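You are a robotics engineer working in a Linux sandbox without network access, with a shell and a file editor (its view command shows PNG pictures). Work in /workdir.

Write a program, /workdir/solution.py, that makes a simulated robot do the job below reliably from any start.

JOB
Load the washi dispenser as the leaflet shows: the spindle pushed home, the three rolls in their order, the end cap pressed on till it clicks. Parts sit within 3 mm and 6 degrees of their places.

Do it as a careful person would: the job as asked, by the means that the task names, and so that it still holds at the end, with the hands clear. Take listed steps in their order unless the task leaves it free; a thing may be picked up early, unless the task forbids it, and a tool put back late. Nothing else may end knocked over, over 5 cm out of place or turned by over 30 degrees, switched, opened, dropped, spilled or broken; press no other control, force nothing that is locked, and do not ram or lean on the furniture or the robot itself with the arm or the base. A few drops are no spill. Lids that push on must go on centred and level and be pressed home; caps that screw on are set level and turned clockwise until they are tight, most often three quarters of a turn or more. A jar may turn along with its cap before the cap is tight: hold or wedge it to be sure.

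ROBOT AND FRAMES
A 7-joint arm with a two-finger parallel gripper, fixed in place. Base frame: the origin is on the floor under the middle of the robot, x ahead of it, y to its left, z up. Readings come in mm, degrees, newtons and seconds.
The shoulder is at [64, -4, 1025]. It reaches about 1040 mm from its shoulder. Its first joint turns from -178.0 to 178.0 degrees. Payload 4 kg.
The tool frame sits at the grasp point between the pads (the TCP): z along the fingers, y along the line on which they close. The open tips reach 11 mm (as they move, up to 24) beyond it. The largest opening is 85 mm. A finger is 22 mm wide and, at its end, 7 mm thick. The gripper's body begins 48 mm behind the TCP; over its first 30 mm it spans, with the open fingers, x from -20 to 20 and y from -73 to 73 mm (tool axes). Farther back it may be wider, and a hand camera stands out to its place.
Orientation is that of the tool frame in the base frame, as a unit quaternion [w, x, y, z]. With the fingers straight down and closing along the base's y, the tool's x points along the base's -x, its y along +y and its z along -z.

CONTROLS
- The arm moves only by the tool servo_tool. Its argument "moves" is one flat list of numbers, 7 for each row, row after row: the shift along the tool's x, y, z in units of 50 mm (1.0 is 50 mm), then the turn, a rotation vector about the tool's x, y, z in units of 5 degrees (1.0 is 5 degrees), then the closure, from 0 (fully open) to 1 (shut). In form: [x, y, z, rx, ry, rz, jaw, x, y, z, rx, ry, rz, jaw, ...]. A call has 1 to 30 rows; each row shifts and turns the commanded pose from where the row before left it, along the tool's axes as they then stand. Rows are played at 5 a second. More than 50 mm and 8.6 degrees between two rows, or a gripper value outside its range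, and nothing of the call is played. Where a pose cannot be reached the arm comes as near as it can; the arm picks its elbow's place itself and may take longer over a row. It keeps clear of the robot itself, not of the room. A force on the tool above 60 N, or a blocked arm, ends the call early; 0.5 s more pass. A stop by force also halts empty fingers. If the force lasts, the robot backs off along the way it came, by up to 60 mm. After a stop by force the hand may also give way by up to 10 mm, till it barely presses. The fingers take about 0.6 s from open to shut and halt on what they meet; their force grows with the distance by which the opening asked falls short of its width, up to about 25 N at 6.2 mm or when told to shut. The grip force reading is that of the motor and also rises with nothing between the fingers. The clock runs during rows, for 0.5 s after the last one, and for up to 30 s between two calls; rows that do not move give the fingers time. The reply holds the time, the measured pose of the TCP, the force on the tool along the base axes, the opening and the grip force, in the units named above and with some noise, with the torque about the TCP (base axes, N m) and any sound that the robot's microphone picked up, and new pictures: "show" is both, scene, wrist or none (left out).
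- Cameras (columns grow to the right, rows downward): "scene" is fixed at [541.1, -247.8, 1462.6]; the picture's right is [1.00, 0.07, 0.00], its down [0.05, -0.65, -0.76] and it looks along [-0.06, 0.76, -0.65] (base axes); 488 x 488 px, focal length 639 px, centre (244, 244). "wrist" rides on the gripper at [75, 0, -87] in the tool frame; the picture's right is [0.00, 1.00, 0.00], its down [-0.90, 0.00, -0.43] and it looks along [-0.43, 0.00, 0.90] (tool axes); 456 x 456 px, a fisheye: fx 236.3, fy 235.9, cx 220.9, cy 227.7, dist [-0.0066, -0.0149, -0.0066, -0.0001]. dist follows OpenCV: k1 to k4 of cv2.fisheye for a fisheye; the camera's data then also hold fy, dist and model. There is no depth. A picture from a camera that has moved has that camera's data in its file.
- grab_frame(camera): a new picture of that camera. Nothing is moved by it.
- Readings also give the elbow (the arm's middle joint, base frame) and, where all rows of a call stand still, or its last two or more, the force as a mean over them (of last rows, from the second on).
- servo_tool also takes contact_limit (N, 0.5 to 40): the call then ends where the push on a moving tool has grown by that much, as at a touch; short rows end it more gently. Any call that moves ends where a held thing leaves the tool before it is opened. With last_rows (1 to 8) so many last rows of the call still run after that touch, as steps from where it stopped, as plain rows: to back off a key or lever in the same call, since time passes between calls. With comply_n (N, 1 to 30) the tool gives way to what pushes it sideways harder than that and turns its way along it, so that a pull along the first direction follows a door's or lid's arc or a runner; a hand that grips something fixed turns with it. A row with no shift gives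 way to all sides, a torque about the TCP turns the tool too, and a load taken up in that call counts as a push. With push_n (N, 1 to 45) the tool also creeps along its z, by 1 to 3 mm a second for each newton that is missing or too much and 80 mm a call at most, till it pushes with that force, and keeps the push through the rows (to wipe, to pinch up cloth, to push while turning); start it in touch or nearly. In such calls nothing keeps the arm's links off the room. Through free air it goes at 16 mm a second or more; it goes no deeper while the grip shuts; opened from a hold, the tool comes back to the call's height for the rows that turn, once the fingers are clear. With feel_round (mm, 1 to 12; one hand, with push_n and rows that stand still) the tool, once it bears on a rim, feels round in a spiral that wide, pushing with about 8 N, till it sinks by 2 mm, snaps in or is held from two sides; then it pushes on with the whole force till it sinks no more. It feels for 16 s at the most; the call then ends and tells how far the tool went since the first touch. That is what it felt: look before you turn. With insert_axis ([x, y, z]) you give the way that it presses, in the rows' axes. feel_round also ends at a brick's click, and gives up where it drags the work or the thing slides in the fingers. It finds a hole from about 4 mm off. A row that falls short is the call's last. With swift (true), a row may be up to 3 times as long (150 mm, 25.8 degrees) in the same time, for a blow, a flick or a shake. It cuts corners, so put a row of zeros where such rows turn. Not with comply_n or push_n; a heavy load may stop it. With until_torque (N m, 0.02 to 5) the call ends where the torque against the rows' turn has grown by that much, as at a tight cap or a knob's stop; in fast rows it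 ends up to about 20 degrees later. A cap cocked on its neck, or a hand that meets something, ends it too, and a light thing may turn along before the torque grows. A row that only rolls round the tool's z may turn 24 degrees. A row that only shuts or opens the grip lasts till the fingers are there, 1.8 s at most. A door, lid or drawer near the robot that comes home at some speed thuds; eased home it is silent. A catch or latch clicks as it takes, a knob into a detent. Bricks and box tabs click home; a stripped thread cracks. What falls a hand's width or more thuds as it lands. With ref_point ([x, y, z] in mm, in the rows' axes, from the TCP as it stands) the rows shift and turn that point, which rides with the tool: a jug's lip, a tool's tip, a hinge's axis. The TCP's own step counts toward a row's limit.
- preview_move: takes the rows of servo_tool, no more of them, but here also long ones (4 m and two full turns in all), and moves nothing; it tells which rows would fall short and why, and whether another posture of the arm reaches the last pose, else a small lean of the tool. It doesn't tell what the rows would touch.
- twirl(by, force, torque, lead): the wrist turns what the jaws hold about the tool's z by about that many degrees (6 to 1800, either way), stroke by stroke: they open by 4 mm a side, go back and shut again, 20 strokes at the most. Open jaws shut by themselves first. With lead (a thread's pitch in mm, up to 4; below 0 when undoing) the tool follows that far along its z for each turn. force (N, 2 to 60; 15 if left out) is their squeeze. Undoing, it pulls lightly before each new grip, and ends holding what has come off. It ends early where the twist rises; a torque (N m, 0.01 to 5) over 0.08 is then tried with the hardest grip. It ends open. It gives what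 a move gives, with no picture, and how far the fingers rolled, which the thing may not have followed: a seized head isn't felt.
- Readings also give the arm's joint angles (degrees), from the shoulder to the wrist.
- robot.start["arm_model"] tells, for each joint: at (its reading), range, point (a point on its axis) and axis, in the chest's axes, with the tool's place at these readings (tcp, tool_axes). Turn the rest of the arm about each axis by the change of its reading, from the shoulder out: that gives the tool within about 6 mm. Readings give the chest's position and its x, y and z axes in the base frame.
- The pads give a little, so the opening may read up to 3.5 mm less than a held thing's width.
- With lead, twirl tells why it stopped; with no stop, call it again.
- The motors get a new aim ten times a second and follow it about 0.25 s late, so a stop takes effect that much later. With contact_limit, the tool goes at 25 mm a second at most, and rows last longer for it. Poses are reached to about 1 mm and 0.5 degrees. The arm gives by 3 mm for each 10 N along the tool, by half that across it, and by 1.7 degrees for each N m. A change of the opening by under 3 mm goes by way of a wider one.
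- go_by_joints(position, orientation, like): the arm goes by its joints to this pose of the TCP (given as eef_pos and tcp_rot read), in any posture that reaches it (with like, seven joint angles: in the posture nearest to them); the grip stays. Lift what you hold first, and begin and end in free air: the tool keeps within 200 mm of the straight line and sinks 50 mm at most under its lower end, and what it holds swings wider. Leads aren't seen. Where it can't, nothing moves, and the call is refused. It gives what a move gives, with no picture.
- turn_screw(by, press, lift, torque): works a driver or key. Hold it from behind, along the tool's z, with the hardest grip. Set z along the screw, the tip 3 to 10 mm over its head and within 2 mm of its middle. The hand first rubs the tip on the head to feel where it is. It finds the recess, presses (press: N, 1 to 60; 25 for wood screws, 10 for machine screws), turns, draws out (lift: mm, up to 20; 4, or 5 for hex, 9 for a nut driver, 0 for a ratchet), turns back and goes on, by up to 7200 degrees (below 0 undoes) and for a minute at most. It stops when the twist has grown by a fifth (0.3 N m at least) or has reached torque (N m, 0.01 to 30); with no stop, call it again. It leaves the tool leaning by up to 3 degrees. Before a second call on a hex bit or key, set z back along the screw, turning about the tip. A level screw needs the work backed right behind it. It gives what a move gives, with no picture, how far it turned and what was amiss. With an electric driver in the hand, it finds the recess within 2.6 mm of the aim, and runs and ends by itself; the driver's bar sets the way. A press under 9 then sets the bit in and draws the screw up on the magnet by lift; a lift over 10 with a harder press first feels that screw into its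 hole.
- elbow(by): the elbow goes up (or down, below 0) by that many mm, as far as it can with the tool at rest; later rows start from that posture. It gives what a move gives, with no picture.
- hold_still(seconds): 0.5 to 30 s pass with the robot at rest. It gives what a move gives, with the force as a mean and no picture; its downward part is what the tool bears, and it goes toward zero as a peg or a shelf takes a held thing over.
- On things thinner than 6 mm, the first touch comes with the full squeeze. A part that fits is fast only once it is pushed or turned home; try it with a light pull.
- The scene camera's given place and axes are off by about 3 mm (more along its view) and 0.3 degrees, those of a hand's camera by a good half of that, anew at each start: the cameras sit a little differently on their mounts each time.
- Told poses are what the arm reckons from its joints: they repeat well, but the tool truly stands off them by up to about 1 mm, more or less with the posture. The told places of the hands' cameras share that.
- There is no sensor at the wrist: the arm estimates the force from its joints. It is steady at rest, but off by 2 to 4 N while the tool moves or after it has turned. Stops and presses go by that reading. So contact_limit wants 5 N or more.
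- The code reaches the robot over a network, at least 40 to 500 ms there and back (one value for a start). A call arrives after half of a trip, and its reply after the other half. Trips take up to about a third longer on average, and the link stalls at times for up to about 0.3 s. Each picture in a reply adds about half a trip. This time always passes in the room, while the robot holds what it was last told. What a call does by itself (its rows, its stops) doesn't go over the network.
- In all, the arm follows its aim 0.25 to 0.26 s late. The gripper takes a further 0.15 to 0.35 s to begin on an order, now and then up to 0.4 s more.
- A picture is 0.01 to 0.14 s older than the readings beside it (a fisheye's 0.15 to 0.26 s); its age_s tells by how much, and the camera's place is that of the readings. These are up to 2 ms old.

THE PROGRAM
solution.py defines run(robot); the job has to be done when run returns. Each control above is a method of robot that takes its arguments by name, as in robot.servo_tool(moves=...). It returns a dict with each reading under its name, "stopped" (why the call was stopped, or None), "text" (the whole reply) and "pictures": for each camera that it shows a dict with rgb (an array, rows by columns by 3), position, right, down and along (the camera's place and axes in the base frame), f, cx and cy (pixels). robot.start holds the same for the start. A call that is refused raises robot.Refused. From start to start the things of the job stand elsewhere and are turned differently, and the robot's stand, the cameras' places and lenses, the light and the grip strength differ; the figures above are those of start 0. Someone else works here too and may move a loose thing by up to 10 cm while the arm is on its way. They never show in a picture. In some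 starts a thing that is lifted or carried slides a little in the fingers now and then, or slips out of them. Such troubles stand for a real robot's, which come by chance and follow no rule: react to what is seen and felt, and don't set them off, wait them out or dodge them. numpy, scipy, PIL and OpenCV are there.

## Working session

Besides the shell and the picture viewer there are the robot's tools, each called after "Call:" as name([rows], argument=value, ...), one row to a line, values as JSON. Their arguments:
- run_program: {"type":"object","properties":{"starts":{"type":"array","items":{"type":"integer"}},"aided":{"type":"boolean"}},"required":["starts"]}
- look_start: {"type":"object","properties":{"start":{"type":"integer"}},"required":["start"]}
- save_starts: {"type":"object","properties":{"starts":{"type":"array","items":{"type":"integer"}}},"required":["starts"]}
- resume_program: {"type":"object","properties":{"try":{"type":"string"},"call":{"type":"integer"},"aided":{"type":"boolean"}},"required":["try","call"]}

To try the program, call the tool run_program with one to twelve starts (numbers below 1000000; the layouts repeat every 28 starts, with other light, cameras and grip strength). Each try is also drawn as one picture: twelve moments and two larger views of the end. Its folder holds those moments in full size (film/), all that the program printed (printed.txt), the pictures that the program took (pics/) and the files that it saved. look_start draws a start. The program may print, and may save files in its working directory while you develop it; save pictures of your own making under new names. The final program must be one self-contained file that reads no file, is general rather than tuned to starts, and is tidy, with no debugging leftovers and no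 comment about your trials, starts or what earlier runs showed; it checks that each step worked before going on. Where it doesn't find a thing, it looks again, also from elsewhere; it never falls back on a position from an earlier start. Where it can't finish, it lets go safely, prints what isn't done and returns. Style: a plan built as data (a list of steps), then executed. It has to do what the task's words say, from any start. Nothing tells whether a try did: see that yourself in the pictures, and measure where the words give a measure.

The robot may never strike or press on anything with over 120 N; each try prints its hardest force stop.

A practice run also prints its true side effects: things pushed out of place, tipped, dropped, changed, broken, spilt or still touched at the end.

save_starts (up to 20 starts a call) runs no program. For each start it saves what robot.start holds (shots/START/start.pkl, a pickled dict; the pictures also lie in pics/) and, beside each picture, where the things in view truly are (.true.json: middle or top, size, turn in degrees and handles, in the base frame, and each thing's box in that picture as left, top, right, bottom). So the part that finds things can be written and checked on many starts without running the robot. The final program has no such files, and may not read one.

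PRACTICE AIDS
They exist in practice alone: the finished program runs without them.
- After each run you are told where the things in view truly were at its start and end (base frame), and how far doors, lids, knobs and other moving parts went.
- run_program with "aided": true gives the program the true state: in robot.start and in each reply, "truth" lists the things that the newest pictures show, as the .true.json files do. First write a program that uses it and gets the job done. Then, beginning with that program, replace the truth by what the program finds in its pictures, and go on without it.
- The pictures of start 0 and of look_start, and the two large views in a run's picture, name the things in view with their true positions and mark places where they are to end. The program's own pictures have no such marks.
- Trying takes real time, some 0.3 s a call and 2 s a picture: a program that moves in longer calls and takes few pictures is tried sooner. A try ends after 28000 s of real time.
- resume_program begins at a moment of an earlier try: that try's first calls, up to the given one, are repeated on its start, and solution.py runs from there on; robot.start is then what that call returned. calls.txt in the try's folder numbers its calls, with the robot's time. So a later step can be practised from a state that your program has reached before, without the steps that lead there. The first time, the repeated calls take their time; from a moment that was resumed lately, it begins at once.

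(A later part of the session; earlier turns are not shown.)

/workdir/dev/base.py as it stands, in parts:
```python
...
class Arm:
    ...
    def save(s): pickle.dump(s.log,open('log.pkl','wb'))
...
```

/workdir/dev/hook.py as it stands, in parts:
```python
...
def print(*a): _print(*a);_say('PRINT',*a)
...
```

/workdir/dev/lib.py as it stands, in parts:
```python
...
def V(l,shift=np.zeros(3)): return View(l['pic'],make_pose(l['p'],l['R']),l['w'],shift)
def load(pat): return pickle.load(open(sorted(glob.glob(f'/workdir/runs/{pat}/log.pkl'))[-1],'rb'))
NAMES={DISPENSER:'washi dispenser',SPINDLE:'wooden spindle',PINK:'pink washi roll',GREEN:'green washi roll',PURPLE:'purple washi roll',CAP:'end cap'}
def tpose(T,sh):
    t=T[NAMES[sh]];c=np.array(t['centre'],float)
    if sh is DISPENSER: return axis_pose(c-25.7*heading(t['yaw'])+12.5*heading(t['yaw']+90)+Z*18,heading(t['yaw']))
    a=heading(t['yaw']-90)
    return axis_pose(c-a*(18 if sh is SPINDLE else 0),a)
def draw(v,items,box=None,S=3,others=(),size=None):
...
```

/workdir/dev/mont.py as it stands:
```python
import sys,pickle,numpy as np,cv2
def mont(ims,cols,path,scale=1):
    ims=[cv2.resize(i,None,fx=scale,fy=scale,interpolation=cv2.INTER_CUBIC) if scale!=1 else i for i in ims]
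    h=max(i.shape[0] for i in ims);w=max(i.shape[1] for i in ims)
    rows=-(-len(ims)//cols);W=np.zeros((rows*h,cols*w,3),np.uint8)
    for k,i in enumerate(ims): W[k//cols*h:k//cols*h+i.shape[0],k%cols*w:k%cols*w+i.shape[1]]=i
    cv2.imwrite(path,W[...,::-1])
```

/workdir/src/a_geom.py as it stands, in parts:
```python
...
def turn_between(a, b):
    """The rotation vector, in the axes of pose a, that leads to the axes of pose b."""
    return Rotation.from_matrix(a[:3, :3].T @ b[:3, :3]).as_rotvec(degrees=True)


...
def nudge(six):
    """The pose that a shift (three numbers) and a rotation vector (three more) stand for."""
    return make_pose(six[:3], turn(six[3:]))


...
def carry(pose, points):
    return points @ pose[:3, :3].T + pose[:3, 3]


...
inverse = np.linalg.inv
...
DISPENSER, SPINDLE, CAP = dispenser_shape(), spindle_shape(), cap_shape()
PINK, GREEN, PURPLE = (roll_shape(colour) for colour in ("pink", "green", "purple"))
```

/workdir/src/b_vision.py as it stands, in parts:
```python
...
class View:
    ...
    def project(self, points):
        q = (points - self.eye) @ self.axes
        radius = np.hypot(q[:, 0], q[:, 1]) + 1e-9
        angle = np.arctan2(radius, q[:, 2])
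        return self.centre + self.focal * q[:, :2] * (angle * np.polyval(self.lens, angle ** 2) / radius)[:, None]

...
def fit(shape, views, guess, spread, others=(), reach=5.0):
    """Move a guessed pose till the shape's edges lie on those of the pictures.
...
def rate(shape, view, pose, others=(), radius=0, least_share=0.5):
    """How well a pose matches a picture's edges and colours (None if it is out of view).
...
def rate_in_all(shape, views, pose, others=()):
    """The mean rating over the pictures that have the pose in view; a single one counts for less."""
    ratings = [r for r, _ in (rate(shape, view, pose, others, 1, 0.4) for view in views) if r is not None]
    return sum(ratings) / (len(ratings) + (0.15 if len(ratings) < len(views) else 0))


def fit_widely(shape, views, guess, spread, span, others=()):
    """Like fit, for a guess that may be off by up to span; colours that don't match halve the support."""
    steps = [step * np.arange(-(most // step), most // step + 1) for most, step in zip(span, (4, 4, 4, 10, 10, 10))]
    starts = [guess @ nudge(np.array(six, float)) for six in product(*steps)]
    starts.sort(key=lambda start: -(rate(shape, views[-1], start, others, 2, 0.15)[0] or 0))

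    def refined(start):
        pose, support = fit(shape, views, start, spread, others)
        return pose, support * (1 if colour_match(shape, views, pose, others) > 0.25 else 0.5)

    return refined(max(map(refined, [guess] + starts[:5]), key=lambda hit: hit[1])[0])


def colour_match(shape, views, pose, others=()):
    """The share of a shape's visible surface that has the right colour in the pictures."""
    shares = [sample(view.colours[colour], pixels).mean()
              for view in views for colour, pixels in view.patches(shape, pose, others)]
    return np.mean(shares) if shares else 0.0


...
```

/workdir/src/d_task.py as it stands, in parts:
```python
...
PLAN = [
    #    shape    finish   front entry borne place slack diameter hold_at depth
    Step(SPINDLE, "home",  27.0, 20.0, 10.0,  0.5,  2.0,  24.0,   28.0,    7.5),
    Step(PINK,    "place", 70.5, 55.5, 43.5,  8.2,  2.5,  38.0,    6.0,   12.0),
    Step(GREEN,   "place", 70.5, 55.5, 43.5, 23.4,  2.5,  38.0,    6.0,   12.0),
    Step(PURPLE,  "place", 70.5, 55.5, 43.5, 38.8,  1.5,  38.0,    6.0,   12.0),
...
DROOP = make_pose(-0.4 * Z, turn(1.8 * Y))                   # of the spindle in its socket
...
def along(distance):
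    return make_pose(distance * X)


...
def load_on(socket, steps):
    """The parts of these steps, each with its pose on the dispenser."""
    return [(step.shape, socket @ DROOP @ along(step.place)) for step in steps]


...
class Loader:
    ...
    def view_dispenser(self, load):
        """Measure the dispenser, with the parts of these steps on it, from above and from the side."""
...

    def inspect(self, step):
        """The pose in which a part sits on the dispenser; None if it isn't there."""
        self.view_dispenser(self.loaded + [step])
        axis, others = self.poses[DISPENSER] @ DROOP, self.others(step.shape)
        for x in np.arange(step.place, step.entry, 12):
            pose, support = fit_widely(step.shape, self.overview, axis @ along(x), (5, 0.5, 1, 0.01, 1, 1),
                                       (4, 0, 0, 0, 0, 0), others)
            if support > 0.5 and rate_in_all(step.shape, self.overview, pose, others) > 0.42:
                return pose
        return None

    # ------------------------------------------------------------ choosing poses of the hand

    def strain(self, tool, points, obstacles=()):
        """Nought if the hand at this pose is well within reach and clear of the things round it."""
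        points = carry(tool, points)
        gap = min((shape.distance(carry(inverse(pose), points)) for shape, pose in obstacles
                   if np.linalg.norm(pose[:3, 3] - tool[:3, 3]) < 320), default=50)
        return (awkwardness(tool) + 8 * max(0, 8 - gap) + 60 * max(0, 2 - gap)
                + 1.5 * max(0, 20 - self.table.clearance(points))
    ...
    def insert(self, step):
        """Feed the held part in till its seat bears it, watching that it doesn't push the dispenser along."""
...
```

View /workdir/runs/022_start50/film.png

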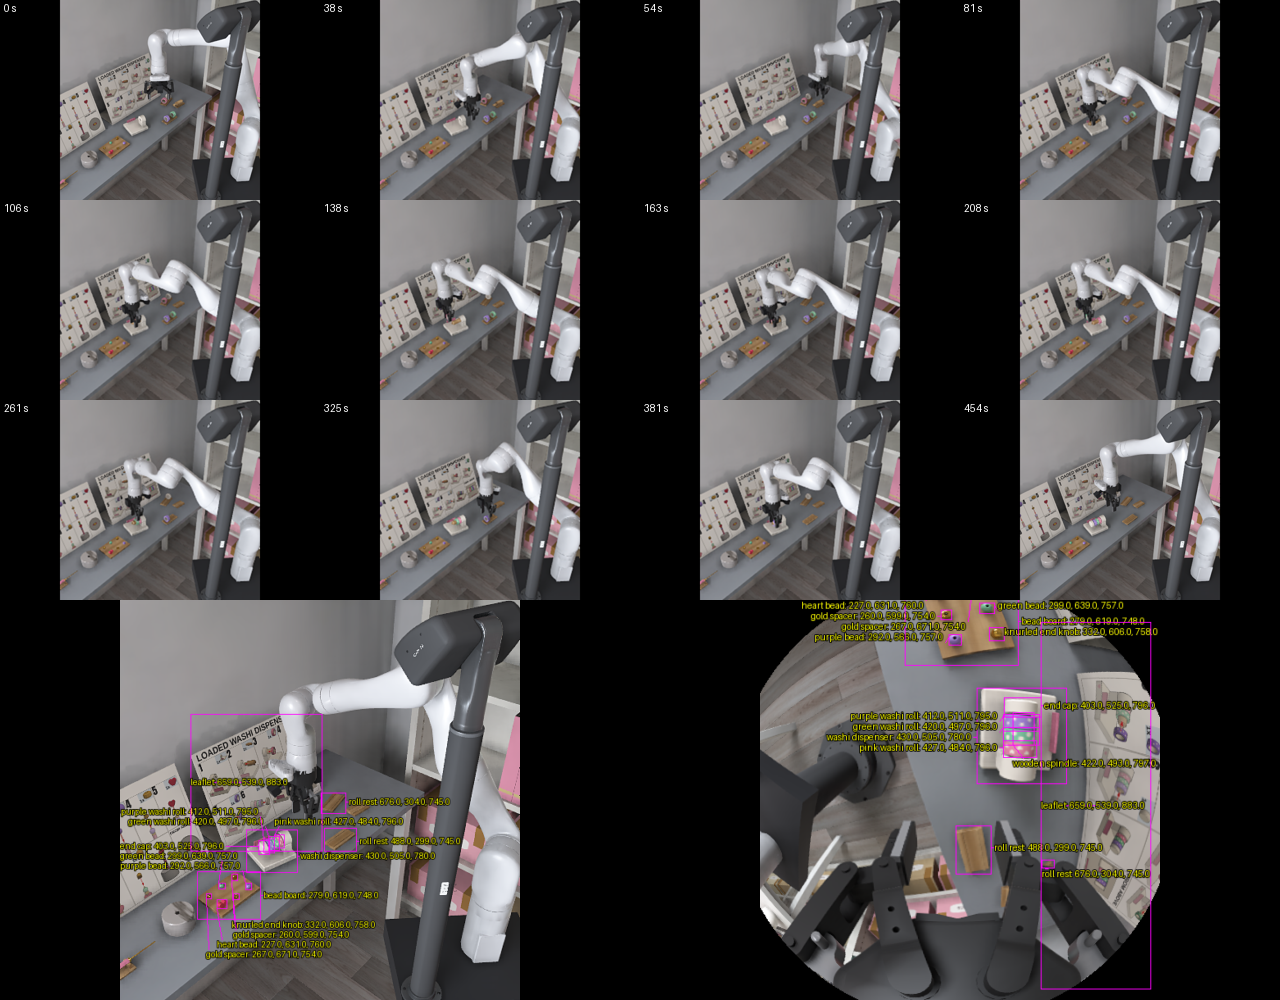

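```bash
cd /workdir; cat dev/lib.py | head -60; cat > dev/t30.py <<'E'
import sys;sys.path.insert(0,'dev')
from lib import *
import pickle
L=pickle.load(open('runs/022_start50/log.pkl','rb'))
ims=[]
for k in (20,21,28,29,36,37):
    e=L[k]
    rgb=e['pic']['rgb']
    v=V(e)
    c=v.project(np.array([[425,490,797.]]))[0].astype(int)
    im=cv2.resize(rgb[max(0,c[1]-60):c[1]+60,c[0]-60:c[0]+60],(420,420),interpolation=cv2.INTER_CUBIC)
    ims.append(im)
from PIL import Image
Image.fromarray(np.vstack([np.hstack(ims[0::2]),np.hstack(ims[1::2])])).save('v/t30.png')
E
python dev/t30.py
```

```text
import sys,glob,pickle,numpy as np,cv2
sys.path.insert(0,'/workdir/dev')
from mont import mont
exec(''.join(open(f).read() for f in sorted(glob.glob('/workdir/src/*.py'))),globals())
np.set_printoptions(precision=2, suppress=True, linewidth=200)
def V(l,shift=np.zeros(3)): return View(l['pic'],make_pose(l['p'],l['R']),l['w'],shift)
def load(pat): return pickle.load(open(sorted(glob.glob(f'/workdir/runs/{pat}/log.pkl'))[-1],'rb'))
NAMES={DISPENSER:'washi dispenser',SPINDLE:'wooden spindle',PINK:'pink washi roll',GREEN:'green washi roll',PURPLE:'purple washi roll',CAP:'end cap'}
def tpose(T,sh):
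    t=T[NAMES[sh]];c=np.array(t['centre'],float)
    if sh is DISPENSER: return axis_pose(c-25.7*heading(t['yaw'])+12.5*heading(t['yaw']+90)+Z*18,heading(t['yaw']))
    a=heading(t['yaw']-90)
    return axis_pose(c-a*(18 if sh is SPINDLE else 0),a)
def draw(v,items,box=None,S=3,others=(),size=None):
    if box is None:
        c=v.project(items[0][1][None,:3,3])[0].astype(int);h=size or 60
        c=c.clip(h,455-h);box=[c[0]-h,c[1]-h,c[0]+h,c[1]+h]
    box=np.array(box)
    im=cv2.resize(v.rgb[box[1]:box[3],box[0]:box[2]].astype(np.uint8),None,fx=S,fy=S,interpolation=cv2.INTER_CUBIC)
    for sh,pose in items:
        _,uv,n,_=v.outline(sh,pose,others)
        if len(uv)<2: continue
        off,ok=nearest_edges(v.edge_image(sh.shading),uv,n,1.5)
        for q,k in zip(uv,ok&(abs(off)<.8)): cv2.circle(im,tuple(np.round((q-box[:2]+.5)*S-.5).astype(int)),1,(0,255,0) if k else (255,0,0),-1)
    return im
def calib(l):
    v=V(l);pose,sup=fit(v.hand,[v],v.tool,[3,3,3,.01,.01,.01],reach=6);return -carry(inverse(v.tool),pose[:3,3])
def perr(sh,pose,T):
    a=angle_between(pose[:3,0],T[:3,0])
    if 'roll' in sh.name: a=min(a,180-a)
    return np.linalg.norm(pose[:3,3]-T[:3,3]),a
```

View /workdir/v/t30.png

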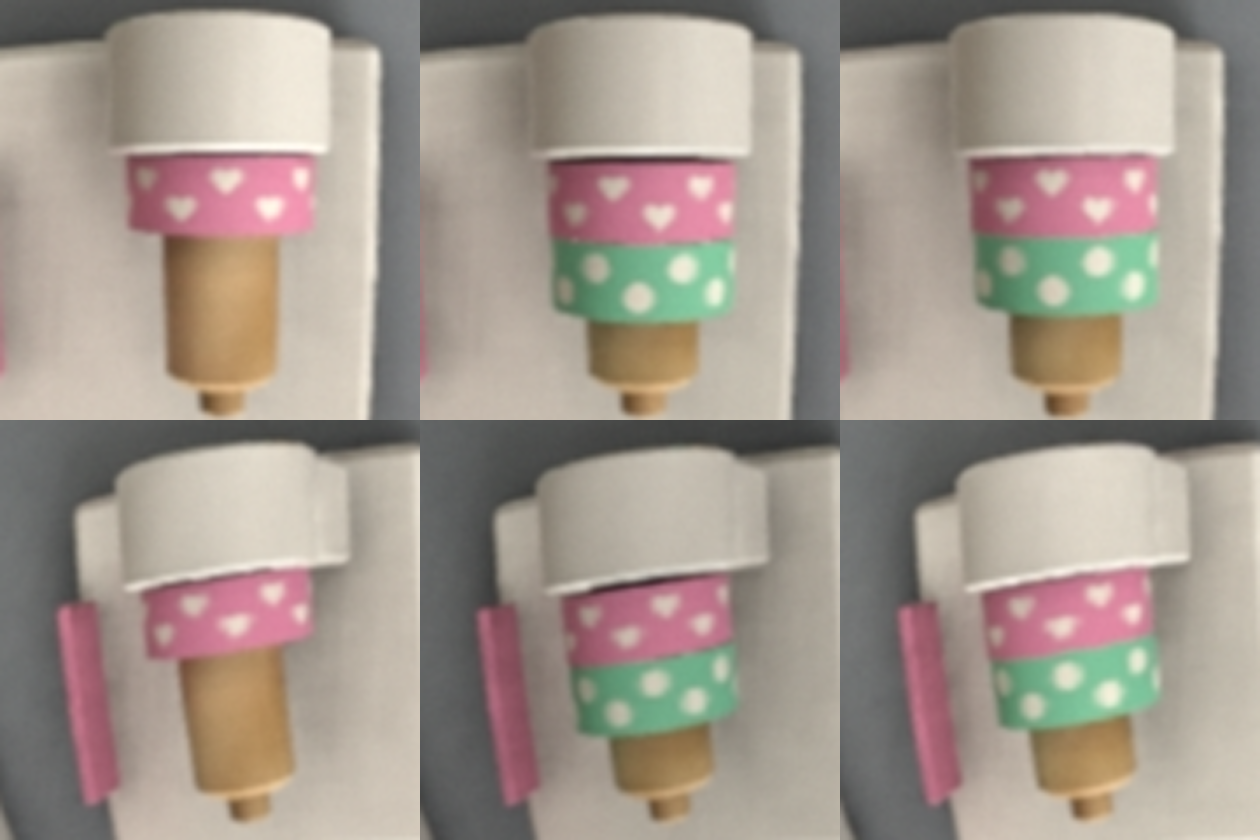

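```bash
cd /workdir; cat > dev/t31.py <<'E'
import sys;sys.path.insert(0,'dev')
from lib import *
L=load('022_start50')
vs=[V(L[k],L[k]['shift']) for k in (36,37)]
P=L[38]['poses']
sock=P['dispenser'];print(sock[:3,3],L[36]['shift'])
others=[(DISPENSER,sock)]+load_on(sock,PLAN[:2])
axis=sock@DROOP
ims=[]
for sp in [(5,.5,1,.01,1,1),(5,.3,.2,.01,.3,.5)]:
    pose,s=fit_widely(GREEN,vs,axis@along(23.4),sp,(4,0,0,0,0,0),others)
    print(carry(inverse(sock),pose[:3,3]),s,turn_between(sock,pose))
    ims.append(np.hstack([draw(v,[(GREEN,pose),(DISPENSER,sock)],S=5,others=others[1:]+[(GREEN,pose)],size=60) for v in vs]))
for sh,st in ((PINK,8.2),(SPINDLE,.5)):
    o=[(DISPENSER,sock)]+[x for x in load_on(sock,PLAN[:3]) if x[0] is not sh]
    pose,s=fit_widely(sh,vs,axis@along(st),(5,.5,1,.01,1,1),(4,0,0,0,0,0),o);print(sh.name,carry(inverse(sock),pose[:3,3]),s)
from PIL import Image
Image.fromarray(np.vstack(ims)).save('v/t31.png')
E
python dev/t31.py
```

```text
[432.48 474.88 797.59] [ 3.08 -0.61 -4.66]
[25.7   0.23 -2.71] 0.7257383966244726 [ 0.01 -1.79  0.93]
[24.38  0.53 -1.24] 0.6682464454976303 [-0.    1.87 -0.29]
pink roll [ 9.39 -0.03 -1.3 ] 0.925
spindle [1.49 0.09 0.17] 0.8333333333333334
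```

View /workdir/v/t31.png

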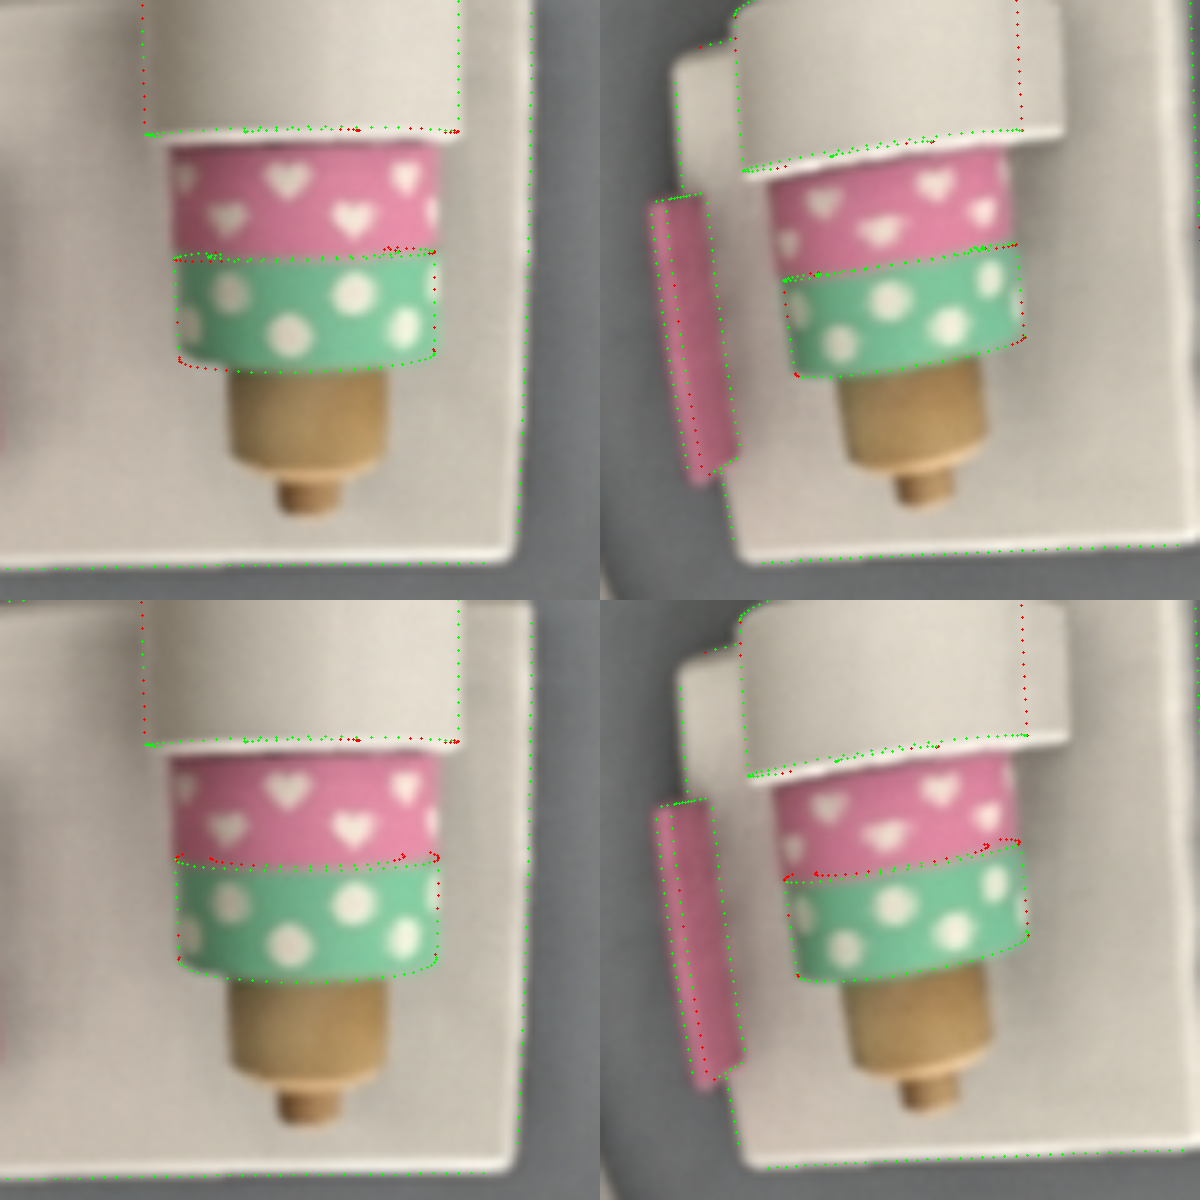

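```bash
cd /workdir; cat > dev/t32.py <<'E'
import sys;sys.path.insert(0,'dev')
from lib import *
from multiprocessing import Pool
SP=[(5,.5,1,.01,1,1),(5,.3,.2,.01,.3,.5),(5,.3,.3,.01,.1,.3),(5,.2,.1,.01,.05,.1)]
def job(f):
    L=pickle.load(open(f,'rb'));out=[]
    for k in range(1,len(L)-1):
        a,b,c=L[k-1],L[k],L[k+1]
        if not(a['tag']==b['tag']=='view_dispenser' and c['n']==b['n']+1 and not b['held']): continue
        n=b['n'];st=PLAN[n]
        if NAMES[st.shape] not in b['truth'] or 'washi dispenser' not in b['truth']: continue
        vs=[V(e,e['shift']) for e in (a,b)]
        sock=c['poses']['dispenser']
        others=[(DISPENSER,sock)]+load_on(sock,PLAN[:n])
        T=b['truth'];H=tpose(T,DISPENSER)
        tx=carry(inverse(H),np.array(T[NAMES[st.shape]]['centre'],float))[0]-18*(n==0)
        if abs(tx-st.place)>5: continue
        r=[]
        for sp in SP:
            pose,s=fit_widely(st.shape,vs,sock@DROOP@along(st.place),sp,(4,0,0,0,0,0),others)
            r+=[carry(inverse(sock),pose[:3,3])[0]-tx,s]
        out.append([n,tx]+r)
    return out
fs=[f for f in sorted(glob.glob('runs/*/log.pkl')) if 13<=int(f[5:8])<=21]
print(len(fs))
with Pool(2) as p: R=np.array([r for o in p.map(job,fs) for r in o])
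for n in range(4):
    r=R[R[:,0]==n];print(n,len(r),'true',r[:,1].mean().round(1),r[:,1].std().round(1))
    for j in range(len(SP)):
        e=r[:,2+2*j];print('   ',SP[j],'%.2f +- %.2f  [%.1f %.1f] minsup %.2f'%(e.mean(),e.std(),e.min(),e.max(),r[:,3+2*j].min()))
E
time python dev/t32.py
```

```text
28
0 24 true 1.0 0.4
    (5, 0.5, 1, 0.01, 1, 1) -0.09 +- 0.69  [-1.6 0.9] minsup 0.71
    (5, 0.3, 0.2, 0.01, 0.3, 0.5) -0.34 +- 1.44  [-6.4 0.9] minsup 0.72
    (5, 0.3, 0.3, 0.01, 0.1, 0.3) -0.35 +- 1.44  [-6.4 0.9] minsup 0.72
    (5, 0.2, 0.1, 0.01, 0.05, 0.1) -0.61 +- 1.80  [-6.4 0.9] minsup 0.71
1 22 true 9.2 0.8
    (5, 0.5, 1, 0.01, 1, 1) -0.22 +- 0.72  [-1.3 1.0] minsup 0.59
    (5, 0.3, 0.2, 0.01, 0.3, 0.5) -0.19 +- 0.73  [-1.3 0.9] minsup 0.58
    (5, 0.3, 0.3, 0.01, 0.1, 0.3) -0.13 +- 0.71  [-1.3 0.9] minsup 0.58
    (5, 0.2, 0.1, 0.01, 0.05, 0.1) -0.12 +- 0.70  [-1.3 0.9] minsup 0.57
2 19 true 24.4 1.0
    (5, 0.5, 1, 0.01, 1, 1) 0.19 +- 0.91  [-1.0 1.8] minsup 0.61
    (5, 0.3, 0.2, 0.01, 0.3, 0.5) -0.03 +- 0.67  [-1.0 1.2] minsup 0.60
    (5, 0.3, 0.3, 0.01, 0.1, 0.3) -0.02 +- 0.65  [-0.9 1.2] minsup 0.59
    (5, 0.2, 0.1, 0.01, 0.05, 0.1) -0.02 +- 0.64  [-0.9 1.2] minsup 0.59
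3 18 true 39.3 0.7
    (5, 0.5, 1, 0.01, 1, 1) -0.14 +- 0.67  [-1.4 1.2] minsup 0.72
    (5, 0.3, 0.2, 0.01, 0.3, 0.5) -0.09 +- 0.66  [-1.3 1.3] minsup 0.71
    (5, 0.3, 0.3, 0.01, 0.1, 0.3) -0.07 +- 0.65  [-1.2 1.2] minsup 0.69
    (5, 0.2, 0.1, 0.01, 0.05, 0.1) -0.08 +- 0.65  [-1.2 1.2] minsup 0.67
real	0m36.442s
user	1m5.967s
sys	0m1.573s
```

```bash
cd /workdir; cat > dev/t33.py <<'E'
import sys;sys.path.insert(0,'dev')
from lib import *
from multiprocessing import Pool
def job(f):
    L=pickle.load(open(f,'rb'));out=[]
    for k in range(1,len(L)-1):
        a,b,c=L[k-1],L[k],L[k+1]
        if not(a['tag']==b['tag']=='view_dispenser' and c['n']==b['n']+1==1 and not b['held']): continue
        n=0;st=PLAN[n]
        vs=[V(e,e['shift']) for e in (a,b)]
        sock=c['poses']['dispenser']
        others=[(DISPENSER,sock)]
        r=[]
        for x in (-7,-3.5,0.5,4,8):
            pose,s=fit(st.shape,vs,sock@DROOP@along(x),(5,.3,.2,.01,.3,.5),others)
            r.append('%5.1f s%.2f r%.2f'%(carry(inverse(sock),pose[:3,3])[0],s,rate_in_all(st.shape,vs,pose,others)))
        out.append(f[5:17]+' %d | '%k+' | '.join(r))
    return out
fs=[f for f in sorted(glob.glob('runs/*/log.pkl')) if 13<=int(f[5:8])<=22]
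with Pool(2) as p:
    for o in p.map(job,fs):
        for r in o: print(r)
E
time python dev/t33.py
```

```text
014_start1/l 11 |  -6.6 s0.63 r0.44 |  -3.1 s0.60 r0.45 |   0.9 s0.76 r0.65 |   1.0 s0.76 r0.65 |   9.4 s0.50 r0.36
014_start13/ 10 |  -5.3 s0.70 r0.56 |  -2.2 s0.69 r0.51 |   1.0 s0.88 r0.79 |   1.0 s0.88 r0.79 |   5.9 s0.62 r0.41
014_start2/l 10 |  -5.1 s0.72 r0.55 |  -5.1 s0.72 r0.55 |  -0.0 s0.71 r0.72 |   1.9 s0.69 r0.67 |   8.3 s0.50 r0.37
014_start3/l 10 |  -4.5 s0.70 r0.54 |  -4.5 s0.70 r0.54 |   0.2 s0.85 r0.71 |   0.2 s0.85 r0.71 |   7.6 s0.52 r0.35
014_start4/l 10 |  -3.7 s0.64 r0.53 |  -3.2 s0.61 r0.53 |   1.6 s0.77 r0.67 |   1.6 s0.78 r0.67 |   8.3 s0.52 r0.41
014_start5/l 10 |  -6.0 s0.66 r0.50 |  -6.0 s0.66 r0.50 |   1.3 s0.87 r0.63 |   1.3 s0.87 r0.63 |   5.7 s0.59 r0.46
016_start13/ 13 |  -5.7 s0.67 r0.56 |  -3.5 s0.71 r0.52 |   0.8 s0.89 r0.80 |   0.8 s0.89 r0.80 |   7.3 s0.50 r0.41
016_start3/l 13 |  -4.5 s0.68 r0.53 |  -4.5 s0.68 r0.53 |   0.5 s0.85 r0.73 |   0.5 s0.85 r0.73 |   7.3 s0.50 r0.36
016_start6/l 13 |  -5.0 s0.69 r0.56 |  -4.8 s0.68 r0.56 |   0.2 s0.71 r0.74 |   0.3 s0.73 r0.74 |   9.6 s0.47 r0.38
016_start7/l 13 |  -6.0 s0.66 r0.43 |  -6.0 s0.66 r0.43 |   1.3 s0.81 r0.62 |   1.3 s0.81 r0.62 |   9.0 s0.46 r0.34
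017_start9/l 23 |  -5.9 s0.70 r0.53 |  -3.9 s0.70 r0.53 |   1.1 s0.93 r0.74 |   1.1 s0.93 r0.74 |   8.2 s0.47 r0.36
018_start10/ 23 |  -6.3 s0.71 r0.45 |  -3.1 s0.69 r0.42 |   1.1 s0.82 r0.66 |   1.1 s0.82 r0.66 |   7.3 s0.52 r0.38
018_start11/ 14 |  -5.8 s0.72 r0.53 |  -2.9 s0.75 r0.51 |   0.8 s0.77 r0.74 |   0.8 s0.77 r0.74 |   7.4 s0.49 r0.41
018_start12/ 14 |  -6.3 s0.68 r0.54 |  -4.2 s0.70 r0.56 |   1.0 s0.93 r0.79 |   1.0 s0.93 r0.79 |   7.3 s0.57 r0.38
019_start10/ 23 |  -6.7 s0.68 r0.48 |  -3.7 s0.69 r0.42 |   0.9 s0.79 r0.67 |   0.9 s0.79 r0.67 |   7.4 s0.53 r0.37
019_start14/ 26 |  -5.8 s0.68 r0.53 |  -3.5 s0.71 r0.52 |   1.6 s0.97 r0.75 |   1.6 s0.98 r0.75 |   8.4 s0.52 r0.37
019_start16/ 35 |  -6.2 s0.61 r0.50 |  -2.7 s0.63 r0.43 |   1.5 s0.80 r0.66 |   1.5 s0.80 r0.66 |   9.8 s0.46 r0.37
020_start14/ 23 |  -8.1 s0.67 r0.47 |  -5.5 s0.64 r0.43 |   1.4 s0.92 r0.73 |   1.4 s0.91 r0.73 |   9.9 s0.48 r0.34
020_start16/ 43 |  -6.4 s0.63 r0.49 |  -2.7 s0.62 r0.43 |   1.2 s0.80 r0.65 |   1.2 s0.80 r0.65 |   8.5 s0.45 r0.39
020_start18/ 18 |  -5.5 s0.69 r0.46 |  -3.4 s0.68 r0.43 |  -0.1 s0.72 r0.61 |  -0.1 s0.72 r0.61 |   9.4 s0.49 r0.32
021_start17/ 13 |  -4.8 s0.68 r0.55 |  -4.8 s0.68 r0.55 |   0.9 s0.76 r0.72 |   0.9 s0.76 r0.72 |   8.7 s0.46 r0.39
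021_start18/ 13 |  -5.6 s0.69 r0.45 |  -2.8 s0.70 r0.39 |  -0.3 s0.72 r0.55 |   1.4 s0.71 r0.56 |   9.6 s0.48 r0.32
021_start21/ 16 |  -3.9 s0.72 r0.54 |  -3.8 s0.73 r0.54 |   0.9 s0.90 r0.73 |   0.9 s0.90 r0.73 |   7.8 s0.56 r0.35
021_start23/ 17 |  -3.1 s0.70 r0.54 |  -1.9 s0.69 r0.53 |   1.0 s0.90 r0.75 |   1.0 s0.90 r0.75 |   8.3 s0.50 r0.39
022_start47/ 14 |  -5.3 s0.66 r0.56 |  -2.5 s0.68 r0.51 |   0.4 s0.77 r0.74 |   0.4 s0.77 r0.74 |   9.4 s0.46 r0.36
022_start48/ 15 |  -3.7 s0.71 r0.54 |  -3.7 s0.71 r0.55 |   1.2 s0.94 r0.76 |   1.2 s0.94 r0.76 |   7.7 s0.57 r0.38
022_start50/ 13 |  -3.2 s0.72 r0.54 |  -3.2 s0.72 r0.54 |   1.7 s0.89 r0.71 |   1.7 s0.89 r0.71 |   8.1 s0.55 r0.38
022_start52/ 13 |  -4.7 s0.73 r0.55 |  -4.7 s0.73 r0.55 |   0.4 s0.85 r0.72 |   0.4 s0.85 r0.72 |   7.8 s0.50 r0.36
022_start53/ 13 |  -6.2 s0.64 r0.44 |  -2.3 s0.63 r0.45 |   1.1 s0.83 r0.65 |   1.1 s0.84 r0.65 |   8.3 s0.48 r0.37
022_start54/ 13 |  -4.7 s0.69 r0.53 |  -4.7 s0.69 r0.53 |   0.3 s0.82 r0.71 |   0.3 s0.82 r0.71 |   5.7 s0.51 r0.38
real	0m6.637s
user	0m10.989s
sys	0m1.160s
```

```bash
cd /workdir; cp src/b_vision.py /tmp/b_old.py; python - <<'E'
p='src/b_vision.py';s=open(p).read()
old=s[s.index("def fit_widely"):s.index("def colour_match")]
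new='''def fit_widely(shape, views, guess, spread, span, others=()):
    """Like fit, for a guess that may be off by up to span; colours that don't match halve the support."""
    def rating(pose, radius):
        return rate(shape, views[-1], pose, others, radius, 0.15)[0] or 0

    def refined(start):
        pose, support = fit(shape, views, start, spread, others)
        return pose, support * (1 if colour_match(shape, views, pose, others) > 0.25 else 0.5)

    steps = [step * np.arange(-(most // step), most // step + 1) for most, step in zip(span, (4, 4, 4, 10, 10, 10))]
    starts = sorted((guess @ nudge(np.array(six, float)) for six in product(*steps)), key=lambda s: -rating(s, 2))
    best, _ = max(map(refined, [guess] + starts[:5]), key=lambda hit: hit[1] + rating(hit[0], 1))
    return refined(best)


'''
open(p,'w').write(s.replace(old,new))
open('/tmp/fw_old.py','w').write(old.replace('def fit_widely','def fw_old'))
p='src/d_task.py';s=open(p).read()
s=s.replace("axis @ along(x), (5, 0.5, 1, 0.01, 1, 1),","axis @ along(x), (5, 0.3, 0.3, 0.01, 0.3, 0.5),")
open(p,'w').write(s)
E
python dev/t32.py
cat > dev/t34.py <<'E'
import sys;sys.path.insert(0,'dev')
from lib import *
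exec(open('/tmp/fw_old.py').read())
from multiprocessing import Pool
SH={s.name:s for s in NAMES}
def job(f):
    L=pickle.load(open(f,'rb'));out=[]
    for k,e in enumerate(L):
        v=V(e,e['shift']);P={SH[n]:p for n,p in e['poses'].items()};T=e['truth']
        def cmp(tag,sh,*a):
            (p0,s0),(p1,s1)=fw_old(sh,[v],*a),fit_widely(sh,[v],*a)
            d=np.linalg.norm(p0[:3,3]-p1[:3,3])
            if d>.5:
                err=''
                if NAMES[sh] in T:
                    c=np.array(T[NAMES[sh]]['centre'],float) if sh is not DISPENSER else tpose(T,sh)[:3,3]
                    err='old %.1f new %.1f'%tuple(np.linalg.norm(carry(p,18*X*(sh is SPINDLE))-c) for p in (p0,p1))
                out.append('%s #%d %s %s d %.1f sup %.2f %.2f %s'%(f[5:17],k,tag,sh.name,d,s0,s1,err))
        if e['held'] and e['tag'] in('line_up',) and e['w']>15:
            sh=SH[e['held']];o=[(s,p) for s,p in P.items() if s is not sh]
            cmp('inhand',sh,v.tool@e['in_hand'],(3, 0.5, 3, 0.01, 4, 0.7),(12, 0, 12, 0, 20, 0),o)
            v.covers.append((sh,v.tool@e['in_hand']))
            cmp('stays',DISPENSER,P[DISPENSER],(5, 5, 0.3, 0.01, 0.01, 5), (8, 0, 0, 0, 0, 0),load_on(P[DISPENSER],PLAN[:e['n']]))
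        if e['tag']=='pick' and e['n']<5:
            sh=PLAN[e['n']].shape;o=[(s,p) for s,p in P.items() if s is not sh]
            if sh in P: cmp('pick',sh,P[sh],(5, 5, 3, 0.01, 1, 5), (4, 4, 8, 0, 0, 0),o)
    return out
fs=[f for f in sorted(glob.glob('runs/*/log.pkl')) if 16<=int(f[5:8])<=22]
with Pool(2) as p:
    for o in p.map(job,fs):
        for r in o: print(r)
E
time python dev/t34.py
```

```text
28
0 24 true 1.0 0.4
    (5, 0.5, 1, 0.01, 1, 1) -0.10 +- 0.70  [-1.6 0.9] minsup 0.71
    (5, 0.3, 0.2, 0.01, 0.3, 0.5) -0.13 +- 0.74  [-1.6 0.9] minsup 0.71
    (5, 0.3, 0.3, 0.01, 0.1, 0.3) -0.15 +- 0.74  [-1.7 0.9] minsup 0.72
    (5, 0.2, 0.1, 0.01, 0.05, 0.1) -0.15 +- 0.73  [-1.7 0.9] minsup 0.70
1 22 true 9.2 0.8
    (5, 0.5, 1, 0.01, 1, 1) -0.22 +- 0.72  [-1.3 1.0] minsup 0.59
    (5, 0.3, 0.2, 0.01, 0.3, 0.5) -0.19 +- 0.73  [-1.3 0.9] minsup 0.58
    (5, 0.3, 0.3, 0.01, 0.1, 0.3) -0.13 +- 0.71  [-1.3 1.0] minsup 0.58
    (5, 0.2, 0.1, 0.01, 0.05, 0.1) -0.12 +- 0.70  [-1.3 0.9] minsup 0.57
2 19 true 24.4 1.0
    (5, 0.5, 1, 0.01, 1, 1) 0.19 +- 0.91  [-1.0 1.8] minsup 0.61
    (5, 0.3, 0.2, 0.01, 0.3, 0.5) -0.03 +- 0.67  [-1.0 1.2] minsup 0.60
    (5, 0.3, 0.3, 0.01, 0.1, 0.3) -0.02 +- 0.65  [-0.9 1.2] minsup 0.59
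    (5, 0.2, 0.1, 0.01, 0.05, 0.1) -0.02 +- 0.64  [-0.9 1.2] minsup 0.59
3 18 true 39.3 0.7
    (5, 0.5, 1, 0.01, 1, 1) -0.14 +- 0.66  [-1.4 1.2] minsup 0.72
    (5, 0.3, 0.2, 0.01, 0.3, 0.5) -0.09 +- 0.66  [-1.3 1.3] minsup 0.71
    (5, 0.3, 0.3, 0.01, 0.1, 0.3) -0.07 +- 0.65  [-1.2 1.2] minsup 0.69
    (5, 0.2, 0.1, 0.01, 0.05, 0.1) -0.08 +- 0.65  [-1.2 1.2] minsup 0.67
016_start13/ #38 pick end cap d 0.8 sup 0.92 0.92 old 1.0 new 0.6
016_start7/l #14 pick pink roll d 0.9 sup 0.78 0.78 old 3.5 new 2.7
016_start7/l #22 pick green roll d 1.6 sup 0.68 0.71 old 0.7 new 2.1
017_start8/l #46 pick spindle d 13.1 sup 0.41 0.42 old 792.8 new 782.5
017_start8/l #72 pick spindle d 4.1 sup 0.55 0.54 old 798.9 new 800.2
017_start8/l #84 pick spindle d 10.5 sup 0.50 0.48 old 798.7 new 802.8
017_start8/l #96 pick spindle d 1.1 sup 0.25 0.24 old 808.0 new 809.1
017_start8/l #101 pick spindle d 16.1 sup 0.57 0.53 old 853.5 new 862.2
017_start8/l #138 pick spindle d 1.9 sup 0.31 0.31 old 766.3 new 764.4
017_start8/l #159 pick spindle d 9.4 sup 0.17 0.14 old 762.3 new 770.2
018_start11/ #41 pick purple roll d 11.3 sup 0.39 0.39 old 13.1 new 5.2
019_start10/ #78 pick purple roll d 2.5 sup 0.41 0.41 old 7.2 new 7.8
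019_start14/ #106 pick green roll d 0.8 sup 0.83 0.84 old 1.7 new 1.2
019_start14/ #133 pick green roll d 1.6 sup 0.87 0.88 old 1.6 new 2.2
019_start15/ #17 pick spindle d 1.2 sup 0.54 0.53 old 809.9 new 809.3
019_start15/ #24 pick spindle d 10.8 sup 0.16 0.13 old 833.9 new 843.3
019_start15/ #25 pick spindle d 13.0 sup 0.29 0.29 old 810.5 new 798.4
019_start16/ #17 pick spindle d 0.8 sup 0.78 0.78 old 1.6 new 1.3
019_start16/ #36 pick pink roll d 0.7 sup 0.73 0.73 old 2.1 new 1.9
020_start14/ #49 pick green roll d 0.9 sup 0.63 0.63 old 0.5 new 1.2
020_start18/ #95 pick end cap d 6.2 sup 0.52 0.51 old 3.1 new 7.2
020_start18/ #105 inhand end cap d 9.7 sup 0.72 0.66 old 3.0 new 11.7
021_start21/ #17 pick pink roll d 1.0 sup 0.75 0.73 old 2.7 new 2.1
021_start23/ #7 pick spindle d 0.8 sup 0.76 0.76 old 4.7 new 4.2
022_start47/ #15 pick pink roll d 0.6 sup 0.84 0.84 
022_start50/ #46 pick end cap d 0.5 sup 0.79 0.79 
022_start54/ #14 pick pink roll d 0.7 sup 0.70 0.71 
real	7m6.236s
user	13m19.212s
sys	0m7.508s
```

```bash
cd /workdir; cp /tmp/b_old.py src/b_vision.py; python - <<'E'
p='src/d_task.py';s=open(p).read()
old=s[s.index("    def inspect"):s.index("    # ------------------------------------------------------------ choosing poses")]
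new='''    def inspect(self, step):
        """The pose in which a part sits on the dispenser; None if it isn't there."""
        self.view_dispenser(self.loaded + [step])
        shape, views = step.shape, self.overview
        axis, others = self.poses[DISPENSER] @ DROOP, self.others(shape)
        fits = [fit(shape, views, axis @ along(x), (5, 0.3, 0.3, 0.01, 0.3, 0.5), others)
                for x in np.arange(step.place, step.entry, 3)]
        rating, pose = max(((rate_in_all(shape, views, pose, others), pose) for pose, support in fits if support > 0.5),
                           key=lambda hit: hit[0], default=(0, None))
        return pose if rating > 0.42 else None

'''
open(p,'w').write(s.replace(old,new))
E
cat > dev/t35.py <<'E'
import sys;sys.path.insert(0,'dev')
from lib import *
from multiprocessing import Pool
SH={s.name:s for s in NAMES}
def job(f):
    L=pickle.load(open(f,'rb'));out=[]
    for k in range(1,len(L)):
        a,b=L[k-1],L[k];c=L[k+1] if k+1<len(L) else b
        if not(a['tag']==b['tag']=='view_dispenser' and not b['held'] and b['n']<5 and (c is b or c['tag']!='view_dispenser')): continue
        n=b['n'];st=PLAN[n]
        if 'dispenser' not in c['poses']: continue
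        ld=Loader.__new__(Loader);ld.view_dispenser=lambda l:None;ld.loaded=PLAN[:n]
        ld.overview=[V(e,e['shift']) for e in (a,b)]
        ld.poses={SH[m]:p for m,p in c['poses'].items()}
        sock=ld.poses[DISPENSER]
        T=b['truth'];t=None
        if NAMES[st.shape] in T and 'washi dispenser' in T:
            t=carry(inverse(tpose(T,DISPENSER)),np.array(T[NAMES[st.shape]]['centre'],float))-18*X*(n==0)
        pose=ld.inspect(st)
        r=rate_in_all(st.shape,ld.overview,pose,ld.others(st.shape)) if pose is not None else 0
        on=t is not None and np.hypot(t[1],t[2])<6 and -3<t[0]<st.entry+3
        out.append((f[5:17],k,n,on,t,None if pose is None else carry(inverse(sock),pose[:3,3])[0],r))
    return out
fs=[f for f in sorted(glob.glob('runs/*/log.pkl')) if 13<=int(f[5:8])<=22]
with Pool(2) as p: R=[r for o in p.map(job,fs) for r in o]
for n in range(5):
    e=np.array([(r[5]-r[4][0],r[6]) for r in R if r[2]==n and r[3] and r[5] is not None]);print(n,len(e),e[:,0].mean().round(2),e[:,0].std().round(2),e[:,0].min().round(1),e[:,0].max().round(1),'min rate',e[:,1].min().round(2))
for r in R:
    if r[4] is not None and r[3]!=(r[5] is not None): print('MISMATCH',r)
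print([ (r[0][4:],r[2],round(r[5],1)) for r in R if r[0].startswith('022') and r[5] is not None])
print('absent',sum(r[4] is not None and not r[3] for r in R))
E
time python dev/t35.py
```

```text
0 24 0.06 0.89 -1.6 2.2 min rate 0.56
1 23 -0.17 0.71 -1.3 0.9 min rate 0.47
2 19 -0.03 0.66 -0.9 1.2 min rate 0.43
3 20 -0.03 0.65 -1.2 1.2 min rate 0.53
4 17 0.12 1.26 -3.6 1.8 min rate 0.54
MISMATCH ('021_start18/', 46, 4, np.True_, array([56.47,  0.07, -2.  ]), None, 0)
[('start47/', 0, np.float64(0.4)), ('start47/', 1, np.float64(8.4)), ('start47/', 2, np.float64(23.9)), ('start47/', 3, np.float64(38.7)), ('start47/', 4, np.float64(57.3)), ('start48/', 0, np.float64(1.2)), ('start48/', 1, np.float64(9.2)), ('start48/', 2, np.float64(24.3)), ('start48/', 3, np.float64(38.8)), ('start48/', 4, np.float64(57.5)), ('start50/', 0, np.float64(1.7)), ('start50/', 1, np.float64(9.4)), ('start50/', 2, np.float64(24.4)), ('start50/', 3, np.float64(40.2)), ('start50/', 4, np.float64(57.7)), ('start52/', 0, np.float64(0.4)), ('start52/', 1, np.float64(8.6)), ('start52/', 2, np.float64(24.1)), ('start52/', 3, np.float64(39.7)), ('start52/', 4, np.float64(56.7)), ('start53/', 0, np.float64(1.1)), ('start53/', 1, np.float64(9.0)), ('start53/', 2, np.float64(23.6)), ('start53/', 3, np.float64(38.7)), ('start53/', 4, np.float64(57.0)), ('start54/', 0, np.float64(0.3)), ('start54/', 1, np.float64(10.1)), ('start54/', 2, np.float64(23.6)), ('start54/', 3, np.float64(38.1)), ('start54/', 4, np.float64(57.2))]
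absent 66
real	0m52.610s
user	1m31.185s
sys	0m2.444s
```

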